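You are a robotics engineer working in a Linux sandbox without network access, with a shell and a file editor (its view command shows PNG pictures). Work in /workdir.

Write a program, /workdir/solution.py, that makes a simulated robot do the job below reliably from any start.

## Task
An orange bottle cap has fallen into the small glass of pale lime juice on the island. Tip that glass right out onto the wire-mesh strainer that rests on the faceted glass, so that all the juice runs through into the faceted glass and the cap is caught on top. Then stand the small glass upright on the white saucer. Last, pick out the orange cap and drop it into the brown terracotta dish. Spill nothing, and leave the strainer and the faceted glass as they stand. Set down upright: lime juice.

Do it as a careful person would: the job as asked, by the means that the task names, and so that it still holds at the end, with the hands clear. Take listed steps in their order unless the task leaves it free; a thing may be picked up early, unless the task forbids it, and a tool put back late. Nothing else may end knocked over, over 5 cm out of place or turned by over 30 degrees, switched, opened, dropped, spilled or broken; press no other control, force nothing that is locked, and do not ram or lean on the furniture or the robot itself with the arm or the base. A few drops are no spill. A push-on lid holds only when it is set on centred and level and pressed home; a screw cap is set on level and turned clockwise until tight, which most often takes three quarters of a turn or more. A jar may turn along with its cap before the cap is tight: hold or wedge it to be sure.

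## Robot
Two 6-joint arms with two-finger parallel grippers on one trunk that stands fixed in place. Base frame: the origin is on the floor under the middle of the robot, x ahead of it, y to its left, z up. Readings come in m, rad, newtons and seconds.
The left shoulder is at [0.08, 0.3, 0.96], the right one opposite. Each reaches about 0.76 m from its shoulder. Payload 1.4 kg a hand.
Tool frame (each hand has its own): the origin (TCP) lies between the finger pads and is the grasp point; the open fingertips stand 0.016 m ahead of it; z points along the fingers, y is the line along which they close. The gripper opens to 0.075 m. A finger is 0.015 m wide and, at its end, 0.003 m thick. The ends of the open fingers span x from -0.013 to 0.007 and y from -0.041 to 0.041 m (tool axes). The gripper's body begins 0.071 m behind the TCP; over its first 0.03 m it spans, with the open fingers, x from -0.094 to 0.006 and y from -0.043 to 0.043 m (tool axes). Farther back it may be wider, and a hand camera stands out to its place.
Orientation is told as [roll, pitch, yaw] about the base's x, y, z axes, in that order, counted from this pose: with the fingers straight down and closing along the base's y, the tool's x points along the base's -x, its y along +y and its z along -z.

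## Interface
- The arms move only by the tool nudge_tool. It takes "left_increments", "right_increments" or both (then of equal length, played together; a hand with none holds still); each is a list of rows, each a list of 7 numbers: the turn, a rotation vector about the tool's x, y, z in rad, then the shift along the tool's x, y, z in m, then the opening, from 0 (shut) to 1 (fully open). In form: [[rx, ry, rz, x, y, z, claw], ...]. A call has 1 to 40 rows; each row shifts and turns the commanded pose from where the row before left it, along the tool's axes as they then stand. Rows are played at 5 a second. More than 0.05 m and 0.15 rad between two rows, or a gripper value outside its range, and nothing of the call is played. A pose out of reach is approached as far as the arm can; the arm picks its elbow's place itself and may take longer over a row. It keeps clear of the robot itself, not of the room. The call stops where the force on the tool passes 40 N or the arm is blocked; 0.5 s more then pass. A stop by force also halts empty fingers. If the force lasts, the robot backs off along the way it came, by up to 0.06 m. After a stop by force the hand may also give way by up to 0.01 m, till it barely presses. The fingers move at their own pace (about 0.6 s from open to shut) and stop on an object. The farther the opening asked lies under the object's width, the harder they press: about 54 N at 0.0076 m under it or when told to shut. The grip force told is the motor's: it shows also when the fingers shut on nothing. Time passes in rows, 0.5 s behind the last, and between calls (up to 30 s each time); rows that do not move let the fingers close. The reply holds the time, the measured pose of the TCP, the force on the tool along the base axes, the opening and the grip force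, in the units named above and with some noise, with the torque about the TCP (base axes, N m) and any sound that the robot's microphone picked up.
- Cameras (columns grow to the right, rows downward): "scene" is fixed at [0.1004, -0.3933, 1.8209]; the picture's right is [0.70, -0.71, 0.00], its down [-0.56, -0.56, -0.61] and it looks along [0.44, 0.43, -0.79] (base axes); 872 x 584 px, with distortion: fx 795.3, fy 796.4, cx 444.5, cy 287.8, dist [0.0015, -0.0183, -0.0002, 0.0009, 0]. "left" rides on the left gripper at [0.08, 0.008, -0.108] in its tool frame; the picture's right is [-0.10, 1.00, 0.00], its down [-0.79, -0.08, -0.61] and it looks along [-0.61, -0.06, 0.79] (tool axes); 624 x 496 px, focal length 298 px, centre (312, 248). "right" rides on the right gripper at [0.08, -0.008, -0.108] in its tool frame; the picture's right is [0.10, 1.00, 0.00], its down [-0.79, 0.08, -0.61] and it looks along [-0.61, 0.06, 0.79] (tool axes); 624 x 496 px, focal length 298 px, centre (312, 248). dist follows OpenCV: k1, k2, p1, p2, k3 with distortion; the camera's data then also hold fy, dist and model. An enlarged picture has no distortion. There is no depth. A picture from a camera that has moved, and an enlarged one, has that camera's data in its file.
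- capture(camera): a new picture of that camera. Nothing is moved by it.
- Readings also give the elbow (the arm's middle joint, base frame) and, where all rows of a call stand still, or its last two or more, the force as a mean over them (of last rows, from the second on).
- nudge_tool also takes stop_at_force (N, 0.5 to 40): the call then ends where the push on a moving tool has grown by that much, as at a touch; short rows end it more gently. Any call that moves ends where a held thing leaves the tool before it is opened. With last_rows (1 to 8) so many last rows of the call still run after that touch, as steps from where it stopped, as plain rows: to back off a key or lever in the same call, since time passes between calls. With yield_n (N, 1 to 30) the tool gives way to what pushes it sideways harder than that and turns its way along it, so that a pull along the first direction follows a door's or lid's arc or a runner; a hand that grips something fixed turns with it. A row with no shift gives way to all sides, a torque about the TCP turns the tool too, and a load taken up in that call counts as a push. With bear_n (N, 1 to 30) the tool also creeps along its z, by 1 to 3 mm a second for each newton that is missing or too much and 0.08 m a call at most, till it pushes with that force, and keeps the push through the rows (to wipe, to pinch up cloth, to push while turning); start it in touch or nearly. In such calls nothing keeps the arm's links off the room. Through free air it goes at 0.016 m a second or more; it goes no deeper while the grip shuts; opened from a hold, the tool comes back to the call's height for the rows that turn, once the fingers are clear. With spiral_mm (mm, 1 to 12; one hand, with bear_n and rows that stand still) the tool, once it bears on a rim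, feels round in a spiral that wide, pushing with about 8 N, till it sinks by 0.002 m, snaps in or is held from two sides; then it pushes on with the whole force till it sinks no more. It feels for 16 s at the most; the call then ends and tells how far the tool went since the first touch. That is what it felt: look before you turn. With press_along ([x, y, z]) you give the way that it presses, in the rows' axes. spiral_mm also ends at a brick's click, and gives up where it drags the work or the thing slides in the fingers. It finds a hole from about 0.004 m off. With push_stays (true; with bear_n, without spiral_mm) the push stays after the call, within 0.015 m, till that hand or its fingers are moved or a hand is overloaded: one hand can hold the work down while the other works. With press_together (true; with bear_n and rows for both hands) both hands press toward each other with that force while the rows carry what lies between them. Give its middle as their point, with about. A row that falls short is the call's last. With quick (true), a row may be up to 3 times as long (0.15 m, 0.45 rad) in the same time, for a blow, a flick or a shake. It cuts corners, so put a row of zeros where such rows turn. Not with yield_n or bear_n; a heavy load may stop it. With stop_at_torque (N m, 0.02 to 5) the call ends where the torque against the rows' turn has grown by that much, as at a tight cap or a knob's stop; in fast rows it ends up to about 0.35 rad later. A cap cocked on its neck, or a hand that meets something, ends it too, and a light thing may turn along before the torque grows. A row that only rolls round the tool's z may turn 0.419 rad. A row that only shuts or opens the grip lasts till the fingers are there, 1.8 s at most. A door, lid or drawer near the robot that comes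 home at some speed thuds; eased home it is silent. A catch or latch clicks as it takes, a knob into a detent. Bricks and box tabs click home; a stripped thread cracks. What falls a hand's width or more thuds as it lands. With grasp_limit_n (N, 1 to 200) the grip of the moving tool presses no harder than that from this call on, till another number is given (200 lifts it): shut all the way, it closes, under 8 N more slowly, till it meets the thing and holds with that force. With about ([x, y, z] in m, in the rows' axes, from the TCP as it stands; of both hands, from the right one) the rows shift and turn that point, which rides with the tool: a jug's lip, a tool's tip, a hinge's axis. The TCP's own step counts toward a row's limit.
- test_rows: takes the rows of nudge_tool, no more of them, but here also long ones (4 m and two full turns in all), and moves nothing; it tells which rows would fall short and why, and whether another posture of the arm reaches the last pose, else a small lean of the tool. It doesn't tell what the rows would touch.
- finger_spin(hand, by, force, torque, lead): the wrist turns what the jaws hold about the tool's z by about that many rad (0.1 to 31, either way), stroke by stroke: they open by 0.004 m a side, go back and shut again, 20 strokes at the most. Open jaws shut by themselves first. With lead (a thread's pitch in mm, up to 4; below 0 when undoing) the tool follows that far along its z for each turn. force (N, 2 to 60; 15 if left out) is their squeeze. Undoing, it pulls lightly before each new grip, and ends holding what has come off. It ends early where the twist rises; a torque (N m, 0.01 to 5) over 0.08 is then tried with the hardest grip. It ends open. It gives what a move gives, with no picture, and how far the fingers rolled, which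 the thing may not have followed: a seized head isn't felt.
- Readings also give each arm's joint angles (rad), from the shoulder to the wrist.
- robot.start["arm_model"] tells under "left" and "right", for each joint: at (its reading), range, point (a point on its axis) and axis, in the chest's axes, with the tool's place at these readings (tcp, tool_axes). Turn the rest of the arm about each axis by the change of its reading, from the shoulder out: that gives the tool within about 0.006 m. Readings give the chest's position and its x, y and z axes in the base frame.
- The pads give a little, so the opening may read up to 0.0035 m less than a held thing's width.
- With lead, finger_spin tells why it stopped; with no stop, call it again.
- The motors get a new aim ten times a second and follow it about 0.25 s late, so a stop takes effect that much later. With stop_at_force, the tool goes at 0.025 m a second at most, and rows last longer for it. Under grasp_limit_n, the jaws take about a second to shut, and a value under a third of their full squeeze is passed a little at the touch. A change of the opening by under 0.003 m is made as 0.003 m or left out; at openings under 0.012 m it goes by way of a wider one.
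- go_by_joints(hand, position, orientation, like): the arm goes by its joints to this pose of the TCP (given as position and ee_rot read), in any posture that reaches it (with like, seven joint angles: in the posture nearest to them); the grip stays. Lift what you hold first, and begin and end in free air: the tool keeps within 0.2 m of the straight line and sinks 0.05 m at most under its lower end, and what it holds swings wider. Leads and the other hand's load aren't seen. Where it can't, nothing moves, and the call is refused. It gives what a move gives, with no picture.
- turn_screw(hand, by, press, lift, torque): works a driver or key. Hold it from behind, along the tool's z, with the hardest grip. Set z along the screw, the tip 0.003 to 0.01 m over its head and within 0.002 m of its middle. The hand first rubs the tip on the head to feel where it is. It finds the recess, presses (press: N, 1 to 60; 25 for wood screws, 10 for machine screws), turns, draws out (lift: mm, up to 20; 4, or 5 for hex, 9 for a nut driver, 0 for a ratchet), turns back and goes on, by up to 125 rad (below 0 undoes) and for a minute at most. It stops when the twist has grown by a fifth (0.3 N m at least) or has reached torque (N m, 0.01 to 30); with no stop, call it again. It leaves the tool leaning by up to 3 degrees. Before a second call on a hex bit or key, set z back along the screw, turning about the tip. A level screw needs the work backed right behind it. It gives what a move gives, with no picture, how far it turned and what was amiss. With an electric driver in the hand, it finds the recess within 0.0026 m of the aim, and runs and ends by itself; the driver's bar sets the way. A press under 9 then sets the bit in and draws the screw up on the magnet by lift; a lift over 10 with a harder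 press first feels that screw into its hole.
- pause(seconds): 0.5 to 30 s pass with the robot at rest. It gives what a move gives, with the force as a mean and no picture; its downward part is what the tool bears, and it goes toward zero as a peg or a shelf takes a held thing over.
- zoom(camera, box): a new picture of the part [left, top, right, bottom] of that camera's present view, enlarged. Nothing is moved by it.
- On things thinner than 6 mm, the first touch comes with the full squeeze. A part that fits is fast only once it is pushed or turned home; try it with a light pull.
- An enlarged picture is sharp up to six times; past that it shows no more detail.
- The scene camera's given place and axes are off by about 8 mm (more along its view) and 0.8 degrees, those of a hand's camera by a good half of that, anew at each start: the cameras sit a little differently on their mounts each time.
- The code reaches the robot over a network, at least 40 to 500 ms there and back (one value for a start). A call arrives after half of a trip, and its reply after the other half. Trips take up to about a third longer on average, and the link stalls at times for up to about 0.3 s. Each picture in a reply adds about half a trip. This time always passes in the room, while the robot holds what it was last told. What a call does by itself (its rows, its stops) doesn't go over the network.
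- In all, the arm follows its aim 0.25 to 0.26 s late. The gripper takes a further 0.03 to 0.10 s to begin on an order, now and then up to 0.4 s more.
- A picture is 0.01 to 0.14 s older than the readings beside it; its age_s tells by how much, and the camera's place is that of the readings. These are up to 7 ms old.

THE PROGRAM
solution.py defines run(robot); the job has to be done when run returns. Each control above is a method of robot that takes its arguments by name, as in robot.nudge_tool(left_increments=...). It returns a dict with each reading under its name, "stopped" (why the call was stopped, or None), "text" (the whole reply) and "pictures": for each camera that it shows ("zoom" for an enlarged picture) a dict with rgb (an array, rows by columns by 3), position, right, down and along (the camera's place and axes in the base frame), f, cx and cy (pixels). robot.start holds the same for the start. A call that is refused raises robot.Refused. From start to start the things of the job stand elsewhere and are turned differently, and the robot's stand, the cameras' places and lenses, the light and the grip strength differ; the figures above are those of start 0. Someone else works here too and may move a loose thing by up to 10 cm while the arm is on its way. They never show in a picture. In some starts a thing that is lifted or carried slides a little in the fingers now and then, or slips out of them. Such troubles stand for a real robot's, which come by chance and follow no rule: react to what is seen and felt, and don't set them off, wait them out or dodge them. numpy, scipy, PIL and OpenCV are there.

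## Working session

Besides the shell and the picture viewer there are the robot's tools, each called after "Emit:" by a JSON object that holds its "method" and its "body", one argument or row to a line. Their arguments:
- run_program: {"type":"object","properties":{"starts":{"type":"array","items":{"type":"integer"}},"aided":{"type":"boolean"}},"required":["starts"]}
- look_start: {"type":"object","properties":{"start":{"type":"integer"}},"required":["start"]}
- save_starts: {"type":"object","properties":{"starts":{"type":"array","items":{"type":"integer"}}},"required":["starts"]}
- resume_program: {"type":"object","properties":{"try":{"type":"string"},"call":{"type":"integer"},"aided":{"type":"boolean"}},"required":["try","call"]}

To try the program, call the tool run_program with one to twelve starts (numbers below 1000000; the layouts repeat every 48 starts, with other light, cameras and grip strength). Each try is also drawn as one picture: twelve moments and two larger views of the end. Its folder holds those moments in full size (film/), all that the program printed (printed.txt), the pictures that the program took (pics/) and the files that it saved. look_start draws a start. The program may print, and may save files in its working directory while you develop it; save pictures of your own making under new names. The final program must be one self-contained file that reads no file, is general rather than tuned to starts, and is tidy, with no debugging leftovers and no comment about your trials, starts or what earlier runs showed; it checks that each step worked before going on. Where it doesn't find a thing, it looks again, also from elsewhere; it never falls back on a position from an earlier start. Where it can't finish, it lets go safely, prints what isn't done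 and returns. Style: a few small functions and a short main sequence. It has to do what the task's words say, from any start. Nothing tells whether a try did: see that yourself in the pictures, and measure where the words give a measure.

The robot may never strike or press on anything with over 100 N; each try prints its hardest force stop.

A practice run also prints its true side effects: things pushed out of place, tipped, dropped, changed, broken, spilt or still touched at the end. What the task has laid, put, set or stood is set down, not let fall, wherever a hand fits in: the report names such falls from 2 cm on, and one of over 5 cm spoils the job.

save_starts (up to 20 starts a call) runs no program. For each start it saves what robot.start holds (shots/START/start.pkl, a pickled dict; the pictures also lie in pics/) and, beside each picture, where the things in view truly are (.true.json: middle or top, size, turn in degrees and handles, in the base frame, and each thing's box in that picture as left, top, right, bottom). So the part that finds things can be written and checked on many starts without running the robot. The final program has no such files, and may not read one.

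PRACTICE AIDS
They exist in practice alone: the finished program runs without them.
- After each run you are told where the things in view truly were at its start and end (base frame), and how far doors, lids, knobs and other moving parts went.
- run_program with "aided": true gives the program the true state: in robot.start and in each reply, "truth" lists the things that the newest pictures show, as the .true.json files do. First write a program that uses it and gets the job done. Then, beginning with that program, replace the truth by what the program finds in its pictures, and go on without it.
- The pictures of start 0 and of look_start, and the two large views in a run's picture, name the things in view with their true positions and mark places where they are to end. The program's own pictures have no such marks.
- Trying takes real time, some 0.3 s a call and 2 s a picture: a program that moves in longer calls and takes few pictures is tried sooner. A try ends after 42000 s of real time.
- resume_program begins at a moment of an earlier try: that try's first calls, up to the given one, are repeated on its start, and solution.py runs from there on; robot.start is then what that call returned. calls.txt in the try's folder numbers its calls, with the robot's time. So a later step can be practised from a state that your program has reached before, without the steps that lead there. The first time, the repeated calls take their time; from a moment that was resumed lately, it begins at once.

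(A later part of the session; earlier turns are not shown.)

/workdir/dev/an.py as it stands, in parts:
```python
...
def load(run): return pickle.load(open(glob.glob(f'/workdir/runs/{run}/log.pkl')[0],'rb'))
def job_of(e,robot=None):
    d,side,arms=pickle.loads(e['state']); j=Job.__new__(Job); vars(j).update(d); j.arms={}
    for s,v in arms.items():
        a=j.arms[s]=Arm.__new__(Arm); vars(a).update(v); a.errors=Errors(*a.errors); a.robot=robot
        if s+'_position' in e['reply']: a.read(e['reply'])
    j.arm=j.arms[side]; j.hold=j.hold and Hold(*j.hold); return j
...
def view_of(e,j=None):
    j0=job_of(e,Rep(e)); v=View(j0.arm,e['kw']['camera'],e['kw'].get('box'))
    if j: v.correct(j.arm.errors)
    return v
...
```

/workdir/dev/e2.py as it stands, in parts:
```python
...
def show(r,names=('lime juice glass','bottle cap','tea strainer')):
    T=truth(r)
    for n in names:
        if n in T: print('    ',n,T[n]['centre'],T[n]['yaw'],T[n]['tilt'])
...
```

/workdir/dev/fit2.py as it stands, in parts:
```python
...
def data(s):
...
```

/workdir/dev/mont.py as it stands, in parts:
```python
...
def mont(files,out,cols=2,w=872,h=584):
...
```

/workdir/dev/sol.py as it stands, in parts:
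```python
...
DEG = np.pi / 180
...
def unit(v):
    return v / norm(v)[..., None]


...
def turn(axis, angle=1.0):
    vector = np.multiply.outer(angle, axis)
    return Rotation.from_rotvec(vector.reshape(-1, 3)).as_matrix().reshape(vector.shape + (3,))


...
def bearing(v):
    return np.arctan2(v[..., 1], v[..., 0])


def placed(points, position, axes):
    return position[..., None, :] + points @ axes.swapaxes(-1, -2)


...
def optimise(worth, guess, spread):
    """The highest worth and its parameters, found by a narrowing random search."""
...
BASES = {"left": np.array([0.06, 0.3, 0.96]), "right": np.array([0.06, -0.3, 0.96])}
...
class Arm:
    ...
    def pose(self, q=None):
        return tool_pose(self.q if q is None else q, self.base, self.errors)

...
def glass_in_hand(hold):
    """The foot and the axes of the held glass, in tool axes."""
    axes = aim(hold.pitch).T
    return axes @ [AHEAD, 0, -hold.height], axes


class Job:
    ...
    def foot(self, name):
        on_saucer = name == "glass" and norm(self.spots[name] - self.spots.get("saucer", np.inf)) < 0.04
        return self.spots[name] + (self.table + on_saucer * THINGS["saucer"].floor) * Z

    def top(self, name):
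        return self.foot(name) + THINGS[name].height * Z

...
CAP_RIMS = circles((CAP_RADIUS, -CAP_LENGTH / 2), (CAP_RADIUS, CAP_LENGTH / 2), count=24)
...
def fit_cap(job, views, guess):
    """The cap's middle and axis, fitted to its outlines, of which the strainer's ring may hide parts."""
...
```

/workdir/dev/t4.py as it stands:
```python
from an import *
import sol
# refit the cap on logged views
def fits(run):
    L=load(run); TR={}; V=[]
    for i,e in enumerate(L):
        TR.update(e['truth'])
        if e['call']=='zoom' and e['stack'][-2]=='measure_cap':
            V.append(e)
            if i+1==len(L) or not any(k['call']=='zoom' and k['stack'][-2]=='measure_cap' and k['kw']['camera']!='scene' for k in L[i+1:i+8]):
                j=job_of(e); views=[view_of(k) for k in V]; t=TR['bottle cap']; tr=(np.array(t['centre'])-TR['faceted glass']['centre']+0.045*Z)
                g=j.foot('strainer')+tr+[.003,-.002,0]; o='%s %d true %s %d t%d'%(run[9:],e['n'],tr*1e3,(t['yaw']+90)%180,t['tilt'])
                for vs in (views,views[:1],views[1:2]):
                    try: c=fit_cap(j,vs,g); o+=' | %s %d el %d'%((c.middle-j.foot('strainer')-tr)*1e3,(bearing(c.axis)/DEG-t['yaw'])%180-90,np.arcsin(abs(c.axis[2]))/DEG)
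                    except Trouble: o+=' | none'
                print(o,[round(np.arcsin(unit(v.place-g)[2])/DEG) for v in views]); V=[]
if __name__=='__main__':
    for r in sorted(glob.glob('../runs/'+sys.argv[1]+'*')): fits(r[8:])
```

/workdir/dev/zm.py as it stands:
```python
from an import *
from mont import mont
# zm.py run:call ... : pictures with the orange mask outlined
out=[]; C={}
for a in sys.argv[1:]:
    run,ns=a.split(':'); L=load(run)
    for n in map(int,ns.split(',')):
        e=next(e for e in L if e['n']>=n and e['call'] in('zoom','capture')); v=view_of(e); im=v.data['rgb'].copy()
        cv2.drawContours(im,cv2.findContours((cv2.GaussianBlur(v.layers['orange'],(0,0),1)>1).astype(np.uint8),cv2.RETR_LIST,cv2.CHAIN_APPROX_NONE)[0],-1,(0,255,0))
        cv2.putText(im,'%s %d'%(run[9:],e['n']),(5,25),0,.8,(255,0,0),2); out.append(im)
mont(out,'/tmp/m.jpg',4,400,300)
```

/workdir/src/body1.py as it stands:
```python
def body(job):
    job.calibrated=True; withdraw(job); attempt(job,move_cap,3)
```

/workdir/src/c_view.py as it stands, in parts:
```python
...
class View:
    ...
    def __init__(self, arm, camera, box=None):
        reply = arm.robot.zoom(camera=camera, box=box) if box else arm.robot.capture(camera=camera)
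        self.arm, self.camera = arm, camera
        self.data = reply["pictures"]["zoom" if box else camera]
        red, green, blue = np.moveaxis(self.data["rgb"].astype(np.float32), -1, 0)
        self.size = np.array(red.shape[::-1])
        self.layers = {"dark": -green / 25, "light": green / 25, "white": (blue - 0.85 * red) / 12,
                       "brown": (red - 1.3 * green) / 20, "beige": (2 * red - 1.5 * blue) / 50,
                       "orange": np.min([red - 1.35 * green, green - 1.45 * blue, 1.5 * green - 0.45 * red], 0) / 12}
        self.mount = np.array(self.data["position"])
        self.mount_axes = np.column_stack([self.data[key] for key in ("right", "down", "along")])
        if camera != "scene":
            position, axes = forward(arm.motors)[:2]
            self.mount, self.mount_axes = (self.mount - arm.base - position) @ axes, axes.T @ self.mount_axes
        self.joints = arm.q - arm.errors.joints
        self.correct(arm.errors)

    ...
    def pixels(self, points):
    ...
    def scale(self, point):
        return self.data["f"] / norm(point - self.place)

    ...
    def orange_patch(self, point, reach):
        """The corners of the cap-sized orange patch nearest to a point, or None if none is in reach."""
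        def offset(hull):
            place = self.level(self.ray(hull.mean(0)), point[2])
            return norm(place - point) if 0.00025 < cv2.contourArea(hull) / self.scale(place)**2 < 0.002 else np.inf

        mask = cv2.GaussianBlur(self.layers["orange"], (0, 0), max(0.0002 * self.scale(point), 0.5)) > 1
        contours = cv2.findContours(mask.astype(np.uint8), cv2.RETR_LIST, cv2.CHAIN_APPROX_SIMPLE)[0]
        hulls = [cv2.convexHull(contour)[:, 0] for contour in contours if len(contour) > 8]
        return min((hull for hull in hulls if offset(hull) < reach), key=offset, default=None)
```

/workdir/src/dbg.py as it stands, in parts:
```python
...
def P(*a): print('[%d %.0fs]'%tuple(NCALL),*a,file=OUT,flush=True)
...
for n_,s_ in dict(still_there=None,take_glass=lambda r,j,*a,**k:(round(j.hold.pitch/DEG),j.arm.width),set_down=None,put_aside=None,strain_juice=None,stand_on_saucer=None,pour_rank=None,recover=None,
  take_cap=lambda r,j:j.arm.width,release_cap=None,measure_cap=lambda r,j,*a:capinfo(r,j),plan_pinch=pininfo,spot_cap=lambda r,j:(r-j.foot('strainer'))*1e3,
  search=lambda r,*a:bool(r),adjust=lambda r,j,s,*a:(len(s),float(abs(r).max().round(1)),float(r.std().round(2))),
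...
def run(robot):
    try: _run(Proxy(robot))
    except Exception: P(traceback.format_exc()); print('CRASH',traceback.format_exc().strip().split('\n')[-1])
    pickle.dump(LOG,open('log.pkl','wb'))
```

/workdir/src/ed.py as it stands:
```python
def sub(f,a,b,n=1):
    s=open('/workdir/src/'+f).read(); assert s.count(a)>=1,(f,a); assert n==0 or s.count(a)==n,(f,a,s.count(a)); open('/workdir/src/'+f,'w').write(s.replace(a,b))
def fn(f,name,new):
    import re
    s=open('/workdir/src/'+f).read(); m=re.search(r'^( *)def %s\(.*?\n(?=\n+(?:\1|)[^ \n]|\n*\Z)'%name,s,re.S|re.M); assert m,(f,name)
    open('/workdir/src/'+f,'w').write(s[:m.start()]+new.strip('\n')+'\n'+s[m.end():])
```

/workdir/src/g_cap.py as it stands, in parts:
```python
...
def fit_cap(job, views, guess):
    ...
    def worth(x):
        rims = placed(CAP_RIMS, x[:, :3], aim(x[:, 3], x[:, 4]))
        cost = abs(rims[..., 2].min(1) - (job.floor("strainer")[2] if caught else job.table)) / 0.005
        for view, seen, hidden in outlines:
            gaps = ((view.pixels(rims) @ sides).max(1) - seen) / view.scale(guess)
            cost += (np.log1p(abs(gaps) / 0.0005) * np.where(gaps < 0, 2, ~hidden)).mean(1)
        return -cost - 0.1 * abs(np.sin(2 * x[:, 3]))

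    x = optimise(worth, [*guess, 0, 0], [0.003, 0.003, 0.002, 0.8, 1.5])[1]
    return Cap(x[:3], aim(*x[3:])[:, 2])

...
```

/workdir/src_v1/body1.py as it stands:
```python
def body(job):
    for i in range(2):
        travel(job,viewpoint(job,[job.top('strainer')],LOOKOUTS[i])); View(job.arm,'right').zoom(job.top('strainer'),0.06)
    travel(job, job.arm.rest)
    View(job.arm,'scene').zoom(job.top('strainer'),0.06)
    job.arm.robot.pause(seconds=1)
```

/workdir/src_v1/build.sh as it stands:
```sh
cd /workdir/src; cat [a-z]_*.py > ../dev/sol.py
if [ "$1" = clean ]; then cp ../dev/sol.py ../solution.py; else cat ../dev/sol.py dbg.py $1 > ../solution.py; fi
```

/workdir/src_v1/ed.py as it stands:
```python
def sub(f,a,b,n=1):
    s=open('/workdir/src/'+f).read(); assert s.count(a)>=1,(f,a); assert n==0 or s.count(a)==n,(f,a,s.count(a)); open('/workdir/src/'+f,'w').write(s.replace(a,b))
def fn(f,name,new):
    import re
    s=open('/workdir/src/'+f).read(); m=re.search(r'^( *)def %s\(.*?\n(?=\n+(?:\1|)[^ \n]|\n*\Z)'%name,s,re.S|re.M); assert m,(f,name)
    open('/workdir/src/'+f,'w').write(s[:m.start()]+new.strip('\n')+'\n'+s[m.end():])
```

```bash
cd /workdir/dev; python3 t4.py 017; for r in ../runs/017*; do echo $r; grep -v -e adjust -e 'search.*True' -e 'still.*True' -e spot_cap -e measure_cap -e set_down $r/dbg.txt | sed "s/'\[.*\]', //; s/ \[\]//" | cut -c1-150; done
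```

```text
../runs/017_start0
[28 58s] calibrate ('right', '0.9204 edge 0.088 -4 hdl -160') 9.2s
[29 58s] pour_rank 10 0.0s
[29 58s] pour_rank 0 0.1s
[29 58s] pour_rank 0 0.1s
[40 80s] take_glass (10, 0.0584) 0.2s
[71 150s] put_aside None 0.8s
[81 165s] take_glass (31, 0.058) 0.2s
[100 184s] Traceback (most recent call last):
  File "solution.py", line 1036, in run
    try: _run(Proxy(robot))
         ~~~~^^^^^^^^^^^^^^
  File "solution.py", line 986, in run
    while left and attempt(job, STEPS[left[0]]):
                   ~~~~~~~^^^^^^^^^^^^^^^^^^^^^
  File "solution.py", line 975, in attempt
    step(job)
    ~~~~^^^^^
  File "solution.py", line 939, in move_cap
    take_cap(job)
    ~~~~~~~~^^^^^
  File "solution.py", line 1019, in w
    try: r=f(*a,**k)
           ~^^^^^^^^
  File "solution.py", line 904, in take_cap
                        ~~~~~~~~~~~^^^^^
  File "solution.py", line 1019, in w
    try: r=f(*a,**k)
           ~^^^^^^^^
  File "solution.py", line 1021, in w
    P(name,[x for x in a if isinstance(x,str)],show(r,*a,**k),'%.1fs'%(time.process_time()-t)); return r
                                               ~~~~^^^^^^^^^^
TypeError: <lambda>() takes 2 positional arguments but 3 were given

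../runs/017_start15
[29 51s] calibrate ('right', '0.9144 edge 0.089 2 hdl -103') 9.0s
[30 51s] pour_rank 10 0.0s
[30 51s] pour_rank 0 0.1s
[30 51s] pour_rank 0 0.1s
[35 60s] still_there ['glass'] False 0.1s
[49 82s] take_glass (40, 0.058) 0.8s
[60 100s] put_aside None 0.7s
[72 117s] take_glass (10, 0.0577) 0.2s
[106 187s] put_aside None 0.7s
[118 202s] take_glass (31, 0.0573) 0.2s
[137 222s] Traceback (most recent call last):
  File "solution.py", line 1036, in run
    try: _run(Proxy(robot))
         ~~~~^^^^^^^^^^^^^^
  File "solution.py", line 986, in run
    while left and attempt(job, STEPS[left[0]]):
                   ~~~~~~~^^^^^^^^^^^^^^^^^^^^^
  File "solution.py", line 975, in attempt
    step(job)
    ~~~~^^^^^
  File "solution.py", line 939, in move_cap
    take_cap(job)
    ~~~~~~~~^^^^^
  File "solution.py", line 1019, in w
    try: r=f(*a,**k)
           ~^^^^^^^^
  File "solution.py", line 904, in take_cap
                        ~~~~~~~~~~~^^^^^
  File "solution.py", line 1019, in w
    try: r=f(*a,**k)
           ~^^^^^^^^
  File "solution.py", line 1021, in w
    P(name,[x for x in a if isinstance(x,str)],show(r,*a,**k),'%.1fs'%(time.process_time()-t)); return r
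                                               ~~~~^^^^^^^^^^
TypeError: <lambda>() takes 2 positional arguments but 3 were given

../runs/017_start2
[28 55s] calibrate ('right', '0.9175 edge 0.090 1 hdl 56') 9.0s
[30 55s] search ['glass'] False 0.3s
[35 68s] pour_rank 3 0.6s
[35 68s] pour_rank 3 0.6s
[35 68s] pour_rank 3 0.6s
[45 89s] take_glass (10, 0.0582) 0.2s
[76 158s] put_aside None 0.7s
[87 176s] take_glass (31, 0.0576) 0.2s
[105 198s] Traceback (most recent call last):
  File "solution.py", line 1036, in run
    try: _run(Proxy(robot))
         ~~~~^^^^^^^^^^^^^^
  File "solution.py", line 986, in run
    while left and attempt(job, STEPS[left[0]]):
                   ~~~~~~~^^^^^^^^^^^^^^^^^^^^^
  File "solution.py", line 975, in attempt
    step(job)
    ~~~~^^^^^
  File "solution.py", line 939, in move_cap
    take_cap(job)
    ~~~~~~~~^^^^^
  File "solution.py", line 1019, in w
    try: r=f(*a,**k)
           ~^^^^^^^^
  File "solution.py", line 904, in take_cap
                        ~~~~~~~~~~~^^^^^
  File "solution.py", line 1019, in w
    try: r=f(*a,**k)
           ~^^^^^^^^
  File "solution.py", line 1021, in w
    P(name,[x for x in a if isinstance(x,str)],show(r,*a,**k),'%.1fs'%(time.process_time()-t)); return r
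                                               ~~~~^^^^^^^^^^
TypeError: <lambda>() takes 2 positional arguments but 3 were given

../runs/017_start26
[28 63s] calibrate ('right', '0.9120 edge 0.090 0 hdl 57') 8.9s
[30 63s] search ['glass'] False 0.3s
[33 74s] pour_rank 0 0.0s
[33 74s] pour_rank 7 0.4s
[61 124s] calibrate ('left', '0.9111 edge 0.089 0 hdl 57') 8.6s
[61 124s] pour_rank 0 0.0s
[73 147s] take_glass (10, 0.0591) 0.2s
[105 223s] put_aside None 0.7s
[134 280s] calibrate ('right', '0.9109 edge 0.085 0 hdl 57') 9.1s
[146 300s] take_glass (31, 0.0572) 0.3s
[164 322s] Traceback (most recent call last):
  File "solution.py", line 1036, in run
    try: _run(Proxy(robot))
         ~~~~^^^^^^^^^^^^^^
  File "solution.py", line 986, in run
    while left and attempt(job, STEPS[left[0]]):
                   ~~~~~~~^^^^^^^^^^^^^^^^^^^^^
  File "solution.py", line 975, in attempt
    step(job)
    ~~~~^^^^^
  File "solution.py", line 939, in move_cap
    take_cap(job)
    ~~~~~~~~^^^^^
  File "solution.py", line 1019, in w
    try: r=f(*a,**k)
           ~^^^^^^^^
  File "solution.py", line 904, in take_cap
                        ~~~~~~~~~~~^^^^^
  File "solution.py", line 1019, in w
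    try: r=f(*a,**k)
           ~^^^^^^^^
  File "solution.py", line 1021, in w
    P(name,[x for x in a if isinstance(x,str)],show(r,*a,**k),'%.1fs'%(time.process_time()-t)); return r
                                               ~~~~^^^^^^^^^^
TypeError: <lambda>() takes 2 positional arguments but 3 were given

../runs/017_start33
[28 52s] calibrate ('right', '0.9109 edge 0.091 -7 hdl -158') 8.9s
[29 52s] pour_rank 10 0.0s
[29 52s] pour_rank 0 0.0s
[29 52s] pour_rank 0 0.0s
[39 70s] take_glass (10, 0.0585) 0.3s
[71 142s] put_aside None 0.7s
[82 157s] take_glass (31, 0.0575) 0.2s
[102 178s] Traceback (most recent call last):
  File "solution.py", line 1036, in run
    try: _run(Proxy(robot))
         ~~~~^^^^^^^^^^^^^^
  File "solution.py", line 986, in run
    while left and attempt(job, STEPS[left[0]]):
                   ~~~~~~~^^^^^^^^^^^^^^^^^^^^^
  File "solution.py", line 975, in attempt
    step(job)
    ~~~~^^^^^
  File "solution.py", line 939, in move_cap
    take_cap(job)
    ~~~~~~~~^^^^^
  File "solution.py", line 1019, in w
    try: r=f(*a,**k)
           ~^^^^^^^^
  File "solution.py", line 904, in take_cap
                        ~~~~~~~~~~~^^^^^
  File "solution.py", line 1019, in w
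    try: r=f(*a,**k)
           ~^^^^^^^^
  File "solution.py", line 1021, in w
    P(name,[x for x in a if isinstance(x,str)],show(r,*a,**k),'%.1fs'%(time.process_time()-t)); return r
                                               ~~~~^^^^^^^^^^
TypeError: <lambda>() takes 2 positional arguments but 3 were given

../runs/017_start43
[31 57s] calibrate ('right', '0.9172 edge 0.092 1 hdl -83') 9.1s
[32 57s] pour_rank 3 0.5s
[32 57s] pour_rank 3 0.6s
[32 57s] pour_rank 3 0.5s
[45 80s] take_glass (5, 0.058) 0.3s
[75 145s] put_aside None 0.7s
[79 151s] still_there ['glass'] False 0.1s
[94 173s] take_glass (31, 0.0582) 0.9s
[113 194s] Traceback (most recent call last):
  File "solution.py", line 1036, in run
    try: _run(Proxy(robot))
         ~~~~^^^^^^^^^^^^^^
  File "solution.py", line 986, in run
    while left and attempt(job, STEPS[left[0]]):
                   ~~~~~~~^^^^^^^^^^^^^^^^^^^^^
  File "solution.py", line 975, in attempt
    step(job)
    ~~~~^^^^^
  File "solution.py", line 939, in move_cap
    take_cap(job)
    ~~~~~~~~^^^^^
  File "solution.py", line 1019, in w
    try: r=f(*a,**k)
           ~^^^^^^^^
  File "solution.py", line 904, in take_cap
                        ~~~~~~~~~~~^^^^^
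  File "solution.py", line 1019, in w
    try: r=f(*a,**k)
           ~^^^^^^^^
  File "solution.py", line 1021, in w
    P(name,[x for x in a if isinstance(x,str)],show(r,*a,**k),'%.1fs'%(time.process_time()-t)); return r
                                               ~~~~^^^^^^^^^^
TypeError: <lambda>() takes 2 positional arguments but 3 were given

../runs/017_start46
[26 54s] calibrate ('right', '0.9138 edge 0.094 4 hdl 15') 9.1s
[27 54s] pour_rank 10 0.0s
[27 54s] pour_rank 0 0.0s
[27 54s] pour_rank 0 0.0s
[38 75s] take_glass (10, 0.0588) 0.3s
[69 148s] put_aside None 0.8s
[79 165s] take_glass (20, 0.0571) 0.2s
[96 185s] Traceback (most recent call last):
  File "solution.py", line 1036, in run
    try: _run(Proxy(robot))
         ~~~~^^^^^^^^^^^^^^
  File "solution.py", line 986, in run
    while left and attempt(job, STEPS[left[0]]):
                   ~~~~~~~^^^^^^^^^^^^^^^^^^^^^
  File "solution.py", line 975, in attempt
    step(job)
    ~~~~^^^^^
  File "solution.py", line 939, in move_cap
    take_cap(job)
    ~~~~~~~~^^^^^
  File "solution.py", line 1019, in w
    try: r=f(*a,**k)
           ~^^^^^^^^
  File "solution.py", line 904, in take_cap
                        ~~~~~~~~~~~^^^^^
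  File "solution.py", line 1019, in w
    try: r=f(*a,**k)
           ~^^^^^^^^
  File "solution.py", line 1021, in w
    P(name,[x for x in a if isinstance(x,str)],show(r,*a,**k),'%.1fs'%(time.process_time()-t)); return r
                                               ~~~~^^^^^^^^^^
TypeError: <lambda>() takes 2 positional arguments but 3 were given

../runs/017_start5
[30 63s] calibrate ('right', '0.9211 edge 0.089 -4 hdl -109') 8.6s
[31 63s] pour_rank 0 0.1s
[31 63s] pour_rank 0 0.1s
[31 63s] pour_rank 0 0.1s
[47 91s] take_glass (10, 0.0582) 0.3s
[54 102s] still_there ['strainer'] False 0.1s
[90 197s] put_aside None 0.6s
[101 215s] take_glass (31, 0.0578) 0.2s
[118 233s] Traceback (most recent call last):
  File "solution.py", line 1036, in run
    try: _run(Proxy(robot))
         ~~~~^^^^^^^^^^^^^^
  File "solution.py", line 986, in run
    while left and attempt(job, STEPS[left[0]]):
                   ~~~~~~~^^^^^^^^^^^^^^^^^^^^^
  File "solution.py", line 975, in attempt
    step(job)
    ~~~~^^^^^
  File "solution.py", line 939, in move_cap
    take_cap(job)
    ~~~~~~~~^^^^^
  File "solution.py", line 1019, in w
    try: r=f(*a,**k)
           ~^^^^^^^^
  File "solution.py", line 904, in take_cap
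                        ~~~~~~~~~~~^^^^^
  File "solution.py", line 1019, in w
    try: r=f(*a,**k)
           ~^^^^^^^^
  File "solution.py", line 1021, in w
    P(name,[x for x in a if isinstance(x,str)],show(r,*a,**k),'%.1fs'%(time.process_time()-t)); return r
                                               ~~~~^^^^^^^^^^
TypeError: <lambda>() takes 2 positional arguments but 3 were given
```

```bash
cd /workdir/src; python3 - <<'E'
from ed import *
sub('dbg.py',"        P(name,[x for x in a if isinstance(x,str)],show(r,*a,**k),'%.1fs'%(time.process_time()-t)); return r","""        try: P(name,*[x for x in a if isinstance(x,str)],show(r,*a,**k))
        except Exception as e: P(name,'dbg',repr(e))
        return r""")
sub('dbg.py','spot_cap=lambda r,j:','spot_cap=lambda r,j,*a:')
sub('dbg.py',"P(traceback.format_exc());","P('CRASH',' '.join(traceback.format_exc().split())[-330:]);")
E
sh build.sh; cd ../dev; cat > t5.py <<'E'
from an import *
from mont import mont
out=[]
for r in sorted(glob.glob('../runs/'+sys.argv[1]+'*')):
    L=load(r[8:]); TR={}
    for e in L:
        TR.update(e['truth'])
        if e['call']=='zoom' and 'spot_cap' in e['stack']: break
    j=job_of(e); v=view_of(e); t=TR['bottle cap']; tr=(np.array(t['centre'])-TR['faceted glass']['centre']+0.045*Z)
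    c=fit_cap(j,[v],j.foot('strainer')+tr*[1,1,0]+[.002,-.002,.077])
    print(r[17:],tr*1e3,'t',t['tilt'],'axis-bearing %d'%((t['yaw']+90-bearing(j.spots['strainer']-BASES['right'])/DEG)%180),np.diff(t['foot_top_z'])*1e3,'| %s %d el %d'%((c.middle-j.foot('strainer')-tr)*1e3,(bearing(c.axis)/DEG-t['yaw'])%180-90,np.arcsin(abs(c.axis[2]))/DEG),'view',round(np.arcsin(unit(v.place-c.middle)[2])/DEG))
    im=v.data['rgb'].copy(); s=unit(np.cross(c.axis,Z)); cv2.polylines(im,[v.orange_patch(c.middle,.03)],True,(0,255,0))
    for p in v.pixels(placed(CAP_RIMS,c.middle,np.c_[s,np.cross(c.axis,s),c.axis])): cv2.circle(im,tuple(p.round().astype(int)),2,(0,0,255),-1)
    x,y=v.pixels(j.top('strainer')).astype(int); out.append(im[max(y-170,0):y+170,x-200:x+200])
mont(out,'/tmp/m.jpg',4,400,340)
E
python3 t5.py 017
```

```text
0 [ 6.  0. 77.] t 90 axis-bearing 111 [39.] | [ 0.6 -0.6  0.8] -3 el 4 view 59
15 [-7.  1. 78.] t 90 axis-bearing 72 [45.] | [-0.8 -2.3 -0.6] 3 el 2 view 45
2 [ 2. -8. 81.] t 137 axis-bearing 41 [46.] | [ 0.5  1.1 -0.5] 28 el 49 view 43
26 [ 8.  4. 77.] t 90 axis-bearing 24 [35.] | [-2.3  0.7  1.3] -7 el 6 view 47
33 [ 4.  2. 77.] t 90 axis-bearing 91 [45.] | [ 0.5 -1.9  0.1] -87 el 73 view 49
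43 [ 2. -5. 77.] t 90 axis-bearing 106 [44.] | [-1.2 -0.8  0.2] 7 el 0 view 56
46 [-1. -5. 77.] t 90 axis-bearing 25 [44.] | [-2.   1.4  0.5] -6 el 2 view 47
5 [ 5. -3. 77.] t 90 axis-bearing 56 [44.] | [ 2.3 -1.1  1.4] -9 el 7 view 55
```

View /tmp/m.jpg

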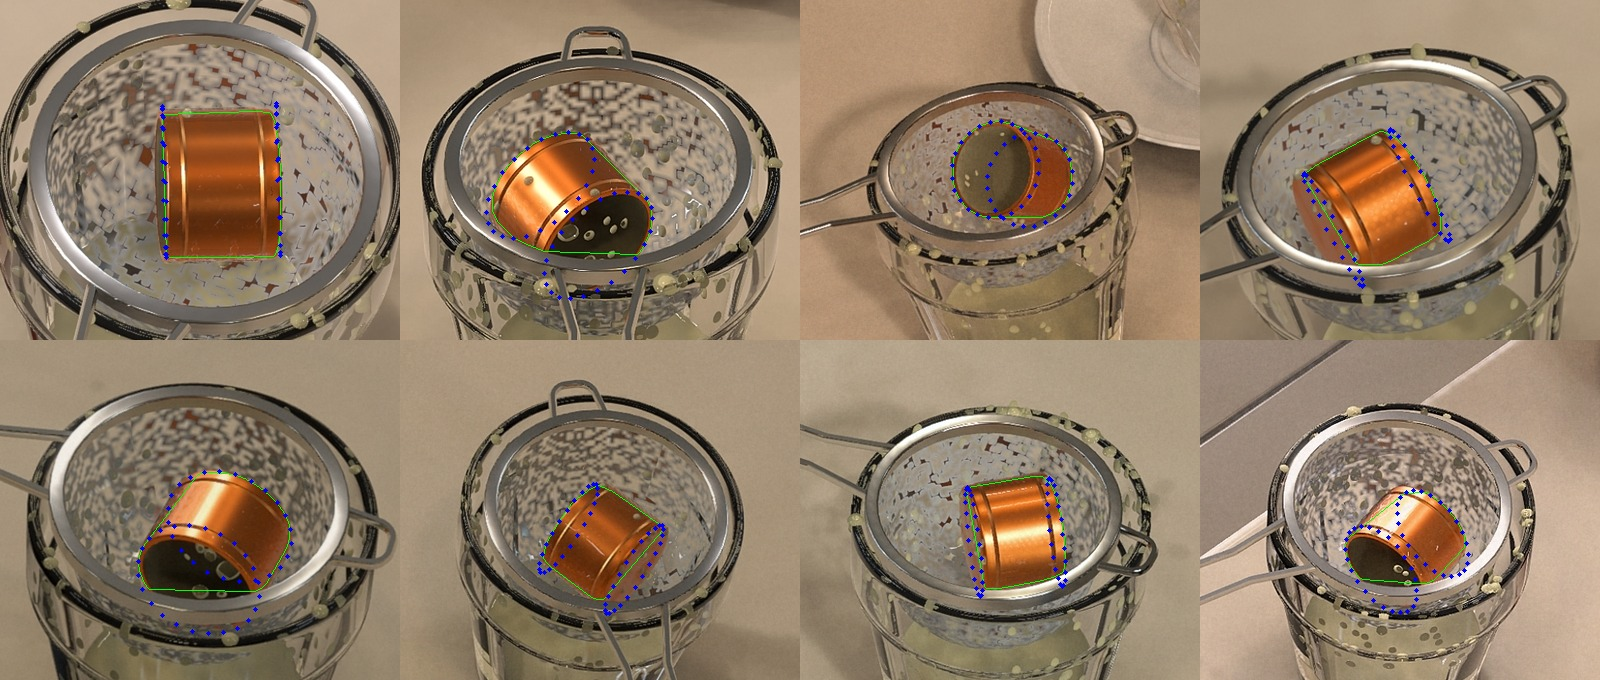

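```bash
cd /workdir/src; python3 - <<'E'
from ed import *
sub('c_view.py','np.min([red - 1.35 * green, green - 1.45 * blue, 1.5 * green - 0.45 * red], 0) / 12','np.minimum((red - 1.3 * green) / 16, (green - 1.1 * blue) / 22)')
E
sh build.sh; cd ../dev; python3 t5.py 017; python3 t4.py 016; cp /tmp/m.jpg /tmp/m2.jpg; python3 zm.py 016_start9:197 017_start{2,0,15,26,33,43,5}:11
```

```text
0 [ 6.  0. 77.] t 90 axis-bearing 111 [39.] | [ 0.3 -0.6  0.4] -1 el 1 view 59
15 [-7.  1. 78.] t 90 axis-bearing 72 [45.] | [-0.6 -2.3 -0.7] 1 el 1 view 45
2 [ 2. -8. 81.] t 137 axis-bearing 41 [46.] | [ 0.7  1.2 -0.5] -79 el 24 view 43
26 [ 8.  4. 77.] t 90 axis-bearing 24 [35.] | [-0.9  0.9  0.5] 56 el 71 view 47
33 [ 4.  2. 77.] t 90 axis-bearing 91 [45.] | [ 0.7 -2.2  0.8] 2 el 4 view 49
43 [ 2. -5. 77.] t 90 axis-bearing 106 [44.] | [-1.  -0.5  0.1] 6 el 0 view 56
46 [-1. -5. 77.] t 90 axis-bearing 25 [44.] | [-1.2  1.2  0.2] -4 el 1 view 47
5 [ 5. -3. 77.] t 90 axis-bearing 56 [44.] | [ 2.5 -1.3  1.5] -8 el 8 view 55
9 97 true [ 7.  7. 77.] 130 t90 | [-1.   0.3  0.8] 0 el 4 | [ 0.1 -0.7 -0.3] -61 el 75 | [-2.1  2.   1.1] 2 el 5 [55, 54, 29]
9 130 true [ 7.  7. 77.] 130 t90 | [-1.7 -1.4  0.8] -7 el 4 | [ 0.3 -0.1  0. ] -6 el 0 | [-2.9 -2.1  0.4] -1 el 2 [55, 41, 21]
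9 173 true [ 5.  3. 77.] 132 t90 | [ 0.1 -1.  -0.7] -38 el 75 | [ 0.5 -1.3 -0.1] -35 el 74 | [-0.5  0.3  0.4] 0 el 1 [54, 42, 22]
```

View /tmp/m2.jpg

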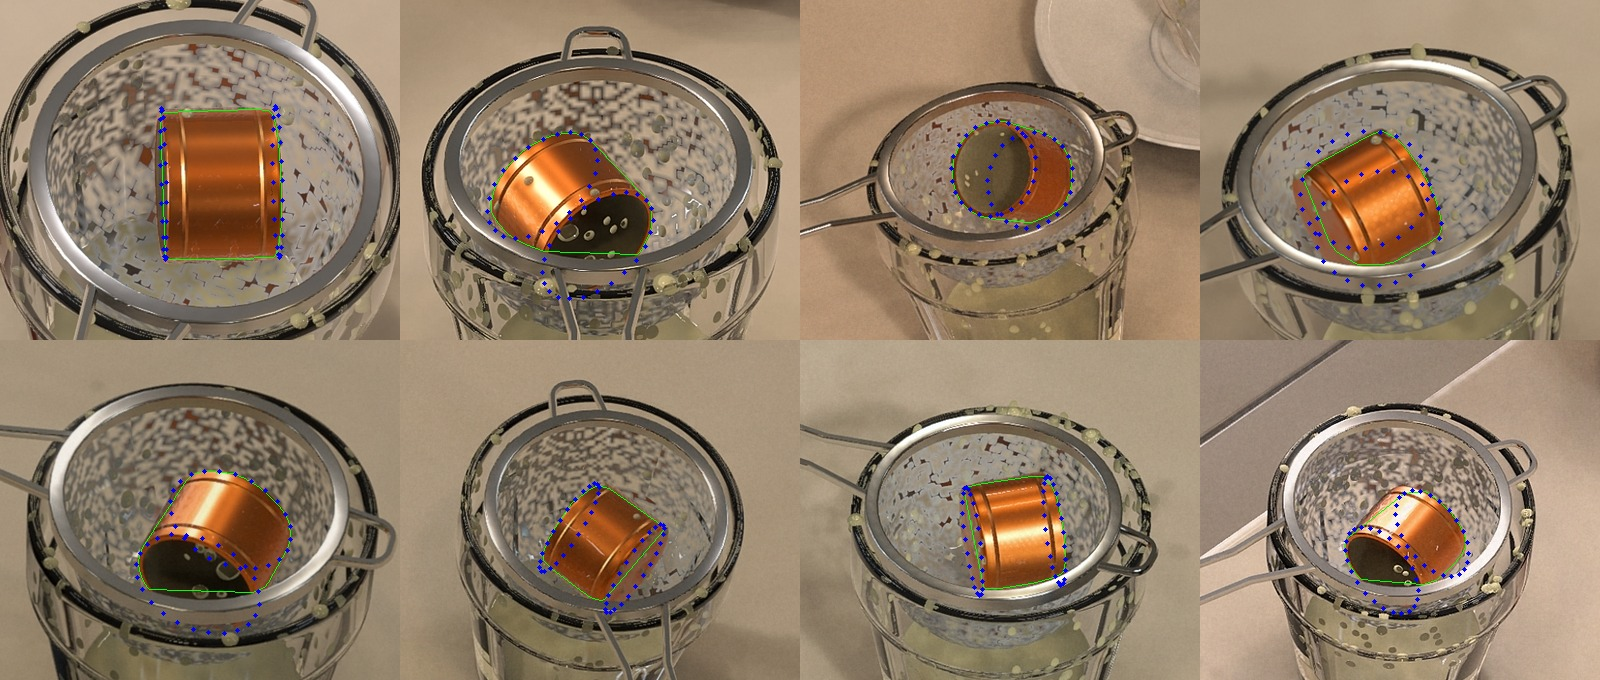

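View /tmp/m.jpg

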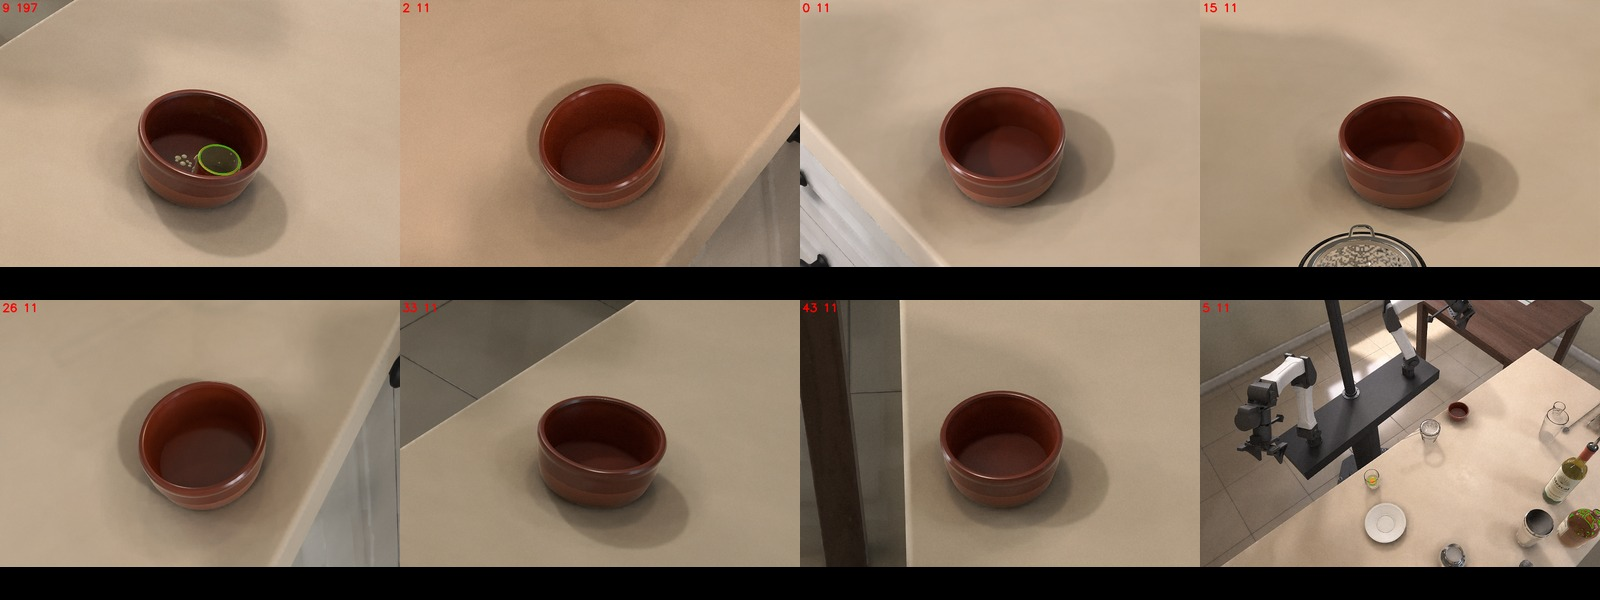

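```bash
cd /workdir/src; python3 - <<'E'
from ed import *
sub('c_view.py','''        contours = cv2.findContours(mask.astype(np.uint8), cv2''','''        mask = cv2.morphologyEx(mask.astype(np.uint8), cv2.MORPH_CLOSE, None, iterations=int(0.0015 * self.scale(point)) + 1)
        contours = cv2.findContours(mask, cv2''')
sub('g_cap.py','''        return -cost - 0.1 * abs(np.sin(2 * x[:, 3]))

    x = optimise(worth, [*guess, 0, 0], [0.003, 0.003, 0.002, 0.8, 1.5])[1]
''','''        return -cost - np.minimum(abs(x[:, 3]), 0.25)

    fits = [optimise(worth, [*guess, pitch, 0], [0.003, 0.003, 0.002, 0.05 + pitch / 3, 1.5]) for pitch in (0, 1)]
    x = max(fits, key=lambda fit: fit[0])[1]
''')
E
sh build.sh; cd ../dev; python3 t5.py 017; python3 t4.py 016; cat > rep.py <<'E'
import sys,glob,re
skip=('adjust','spot_cap','set_down','pour_rank','put_aside','strain_juice None','stand_on_saucer None','release_cap None','recover None')+tuple(sys.argv[2:])
for r in sorted(glob.glob('/workdir/runs/'+sys.argv[1]+'*')):
    print('==',r[14:])
    for l in open(r+'/dbg.txt'):
        if 'TROUBLE' not in l and (any(k in l for k in skip) or l.strip().endswith('True')): continue
        print(re.sub(r"'\[.*\]', ",'',re.sub(r' \d+s\]',']',l.rstrip()))[:380 if 'CRASH' in l else 150])
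E
for r in ../runs/017*; do echo -n "${r##*/}:$(grep 'stand_on_saucer' $r/dbg.txt | sed 's/\[\([0-9]*\).*/\1/') "; done > ../src/res17.txt; cat ../src/res17.txt; cd ../src; python3 mkres.py body1.py $(cat res17.txt) 011_start9:84
```

```text
0 [ 6.  0. 77.] t 90 axis-bearing 111 [39.] | [-1.1  0.2  0.7] 1 el 3 view 59
15 [-7.  1. 78.] t 90 axis-bearing 72 [45.] | [-0.4 -2.1 -1. ] 1 el 0 view 45
2 [ 2. -8. 81.] t 137 axis-bearing 41 [46.] | [ 0.5  1.1 -0.4] 27 el 48 view 43
26 [ 8.  4. 77.] t 90 axis-bearing 24 [35.] | [-0.3  1.   0.2] 0 el 0 view 47
33 [ 4.  2. 77.] t 90 axis-bearing 91 [45.] | [ 0.3 -1.5  0.1] 2 el 0 view 49
43 [ 2. -5. 77.] t 90 axis-bearing 106 [44.] | [-0.8 -0.7 -0. ] 5 el 0 view 56
46 [-1. -5. 77.] t 90 axis-bearing 25 [44.] | [-1.2  1.3  0.1] -3 el 0 view 47
5 [ 5. -3. 77.] t 90 axis-bearing 56 [44.] | [0.6 0.6 0.1] -1 el 0 view 55
9 97 true [ 7.  7. 77.] 130 t90 | [-0.9 -0.2  0.7] -6 el 3 | [ 0.5 -0.   0. ] -4 el 0 | [-1.7  2.1  0.9] 1 el 4 [55, 54, 29]
9 130 true [ 7.  7. 77.] 130 t90 | [-2.9 -2.   0.6] -1 el 3 | [ 0.3 -0.1  0. ] -5 el 0 | [-2.7 -2.5  0. ] -1 el 0 [55, 41, 21]
9 173 true [ 5.  3. 77.] 132 t90 | [-0.  -1.  -0.5] 1 el 0 | [ 0.4 -1.2  0. ] 3 el 0 | [-0.4  0.1  0.2] 0 el 0 [54, 42, 22]
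017_start0: 017_start15: 017_start2: 017_start26: 017_start33: 017_start43: 017_start46: 017_start5: Traceback (most recent call last):
  File "/workdir/src/mkres.py", line 7, in <module>
    run,n=a.split(':'); L=load(run); i=[k for k,e in enumerate(L) if e['n']==int(n)][0]
                                                                             ~~~^^^
ValueError: invalid literal for int() with base 10: ''
```

Emit:
{"method": "resume_program", "body": {
  "try": "011_start9",
  "call": 84,
  "aided": true
}}

```text
start 9: the program ran to its end; ended at 379 s after 138 calls; force stops 0; side effects: lime glass tipped; picture: runs/018_start9/film.png
truly, at the start (base frame, m): lime juice glass middle [0.532, -0.257, 0.957], turned -90.0 degrees; faceted glass middle [0.564, -0.164, 0.966], turned -82.0 degrees; salt saucer top [0.702, -0.33, 0.927], turned 92.0 degrees; bottle cap middle [0.532, -0.257, 0.938], turned -90.0 degrees; terracotta dish middle [0.633, 0.253, 0.94], turned 30.0 degrees; tea strainer middle [0.603, -0.134, 1.012], turned -143.0 degrees; saucer middle [0.702, -0.33, 0.931], turned 92.0 degrees; right middle island unit door middle [0.5, -0.201, 0.513], turned to 0.0 degrees (shut 0.0, open 108.0)
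truly, at the end (base frame, m): lime juice glass middle [0.626, -0.198, 0.95], turned 107.0 degrees; faceted glass middle [0.564, -0.164, 0.966], turned -82.0 degrees; salt saucer top [0.703, -0.331, 0.927], turned 91.0 degrees; bottle cap middle [0.571, -0.157, 0.998], turned -140.0 degrees; terracotta dish middle [0.633, 0.253, 0.94], turned 30.0 degrees; tea strainer middle [0.604, -0.135, 1.012], turned -142.0 degrees; saucer middle [0.703, -0.331, 0.931], turned 91.0 degrees
truly, parts that move: right middle island unit door turns from 0 (shut) to 108 (open) degrees: 0 at the start, 0 to 0 on the way, 0 at the end
Trouble: stopped in row 12 (right hand): the held thing left the tool; the commanded pose is now the measured one.
Trouble: the glass cannot be taken in a suitable hold.
Trouble: the glass cannot be taken in a suitable hold.
Trouble: the glass cannot be taken in a suitable hold.
Trouble: the glass cannot be taken in a suitable hold.
Not done: strain the juice; stand the glass on the saucer; put the cap in the dish.
```

```bash
cd /workdir/dev; python3 rep.py 018; python3 t4.py 018
```

```text
== 018_start9
[26] calibrate ('right', '0.9168 edge 0.260 0 hdl 37')
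[38] take_glass (31, 0.0571)
[59] take_glass (10, 0.0578)
[60] REPLY stopped in row 12 (right hand): the held thing left the tool; the commanded pose is now the measured one ['heard: thud', 'stopped in row 12
[67] search glass False
[70] search glass False
[74] search glass False
[87] search glass False
[89] search glass False
[93] search glass False
[106] search glass False
[109] search glass False
[114] search glass False
[127] search glass False
[129] search glass False
[133] search glass False
```

```bash
cd /workdir/dev; python3 an.py 018_start9 35 64; python3 - <<'E'
from an import *
L=load('018_start9'); e=L[59]; print(e['reply']['text']); j=job_of(L[58]); p,R=j.arm.pose()
for i,row in enumerate(e['kw']['right_increments']):
    p=p+R@row[3:6]; R=R@turn(np.array(row[:3])); print(i+1,(p-j.foot('strainer'))*1e3,round(np.arccos(R[2]@glass_in_hand(j.hold)[1][:,2])/DEG),end='; ')
print(); print((job_of(e).arm.pose()[0]-j.foot('strainer'))*1e3)
E
```

```text
35 224s follow/play w74.6 G [ 138 -167   42] tilt 0 cap [ 7  7 77] 90
36 226s take_g/grip w57.1 G [ 138 -168   42] tilt 0 cap [ 7  7 77] 90
37 228s take_g/play w57.1 G [ 131 -168   49] tilt 3 err [ 1  2 -2] 0 cap [ 7  7 77] 90
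38 229s settle/play w57.1 G [ 138 -169   63] tilt 1 err [ 1  0 -3] 1 cap [ 7  7 77] 90
39 233s travel/play w57.1 G [ -38 -166   59] tilt 0 err [ 1  1 -6] -1 cap [ 7  7 77] 90
40 234s settle/play w57.1 G [ -38 -167   56] tilt 0 err [ 1  1 -5] 0 cap [ 7  7 77] 90
41 236s set_do/play w57.1 G [ -35 -169   36] tilt 0 err [ 1  1 -4] -1 cap [ 7  7 77] 90
42 236s settle/play w57.1 G [ -35 -169   36] tilt 0 err [ 1  1 -4] -1 cap [ 7  7 77] 90
43 237s settle/play w57.1 G [ -35 -169   36] tilt 0 err [ 1  1 -4] -1 cap [ 7  7 77] 90
44 239s set_do/grip w74.9 G [ -34 -169   36] tilt 0 cap [ 7  7 77] 90
45 241s set_do/play w74.9 G [ -34 -169   36] tilt 0 cap [ 7  7 77] 90
46 245s travel/play w74.9 G [ -34 -169   36] tilt 0 cap [ 7  7 77] 90
49 250s travel/play w74.9 G [ -34 -169   36] tilt 0 cap [ 7  7 77] 90
50 251s settle/play w74.9 G [ -34 -169   36] tilt 0 cap [ 7  7 77] 90
53 252s follow/play w74.9 G [ -34 -169   36] tilt 0 cap [ 7  7 77] 90
54 254s follow/play w74.9 G [ -34 -169   36] tilt 0 cap [ 7  7 77] 90
55 255s follow/play w74.9 G [ -34 -169   36] tilt 0 cap [ 7  7 77] 90
56 257s follow/play w74.9 G [ -34 -169   36] tilt 0 cap [ 7  7 77] 90
57 259s take_g/grip w57.8 G [ -34 -169   36] tilt 0 cap [ 7  7 77] 90
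58 261s take_g/play w57.8 G [ -40 -168   49] tilt 2 err [ 1  1 -2] 0 cap [ 7  7 77] 90
59 262s settle/play w57.8 G [ -36 -168   58] tilt 1 err [ 1  0 -2] 1 cap [ 7  7 77] 90
60 266s travel/play w17.8 G [ 62 -34  29] tilt 92 err [  49   32 -142] 72 cap [ 7  7 77] 90
61 268s attemp/recove w0.0 G [ 62 -34  29] tilt 92 err [  49   32 -142] 72 cap [ 7  7 77] 90
62 269s recove/grip w11.9 G [ 62 -34  29] tilt 92 cap [ 7  7 77] 90
63 271s recove/play w11.9 G [ 62 -34  29] tilt 92 cap [ 7  7 77] 90
64 272s recove/grip w74.6 G [ 62 -34  29] tilt 92 cap [ 7  7 77] 90Traceback (most recent call last):
  File "<stdin>", line 2, in <module>
KeyError: 'text'
```

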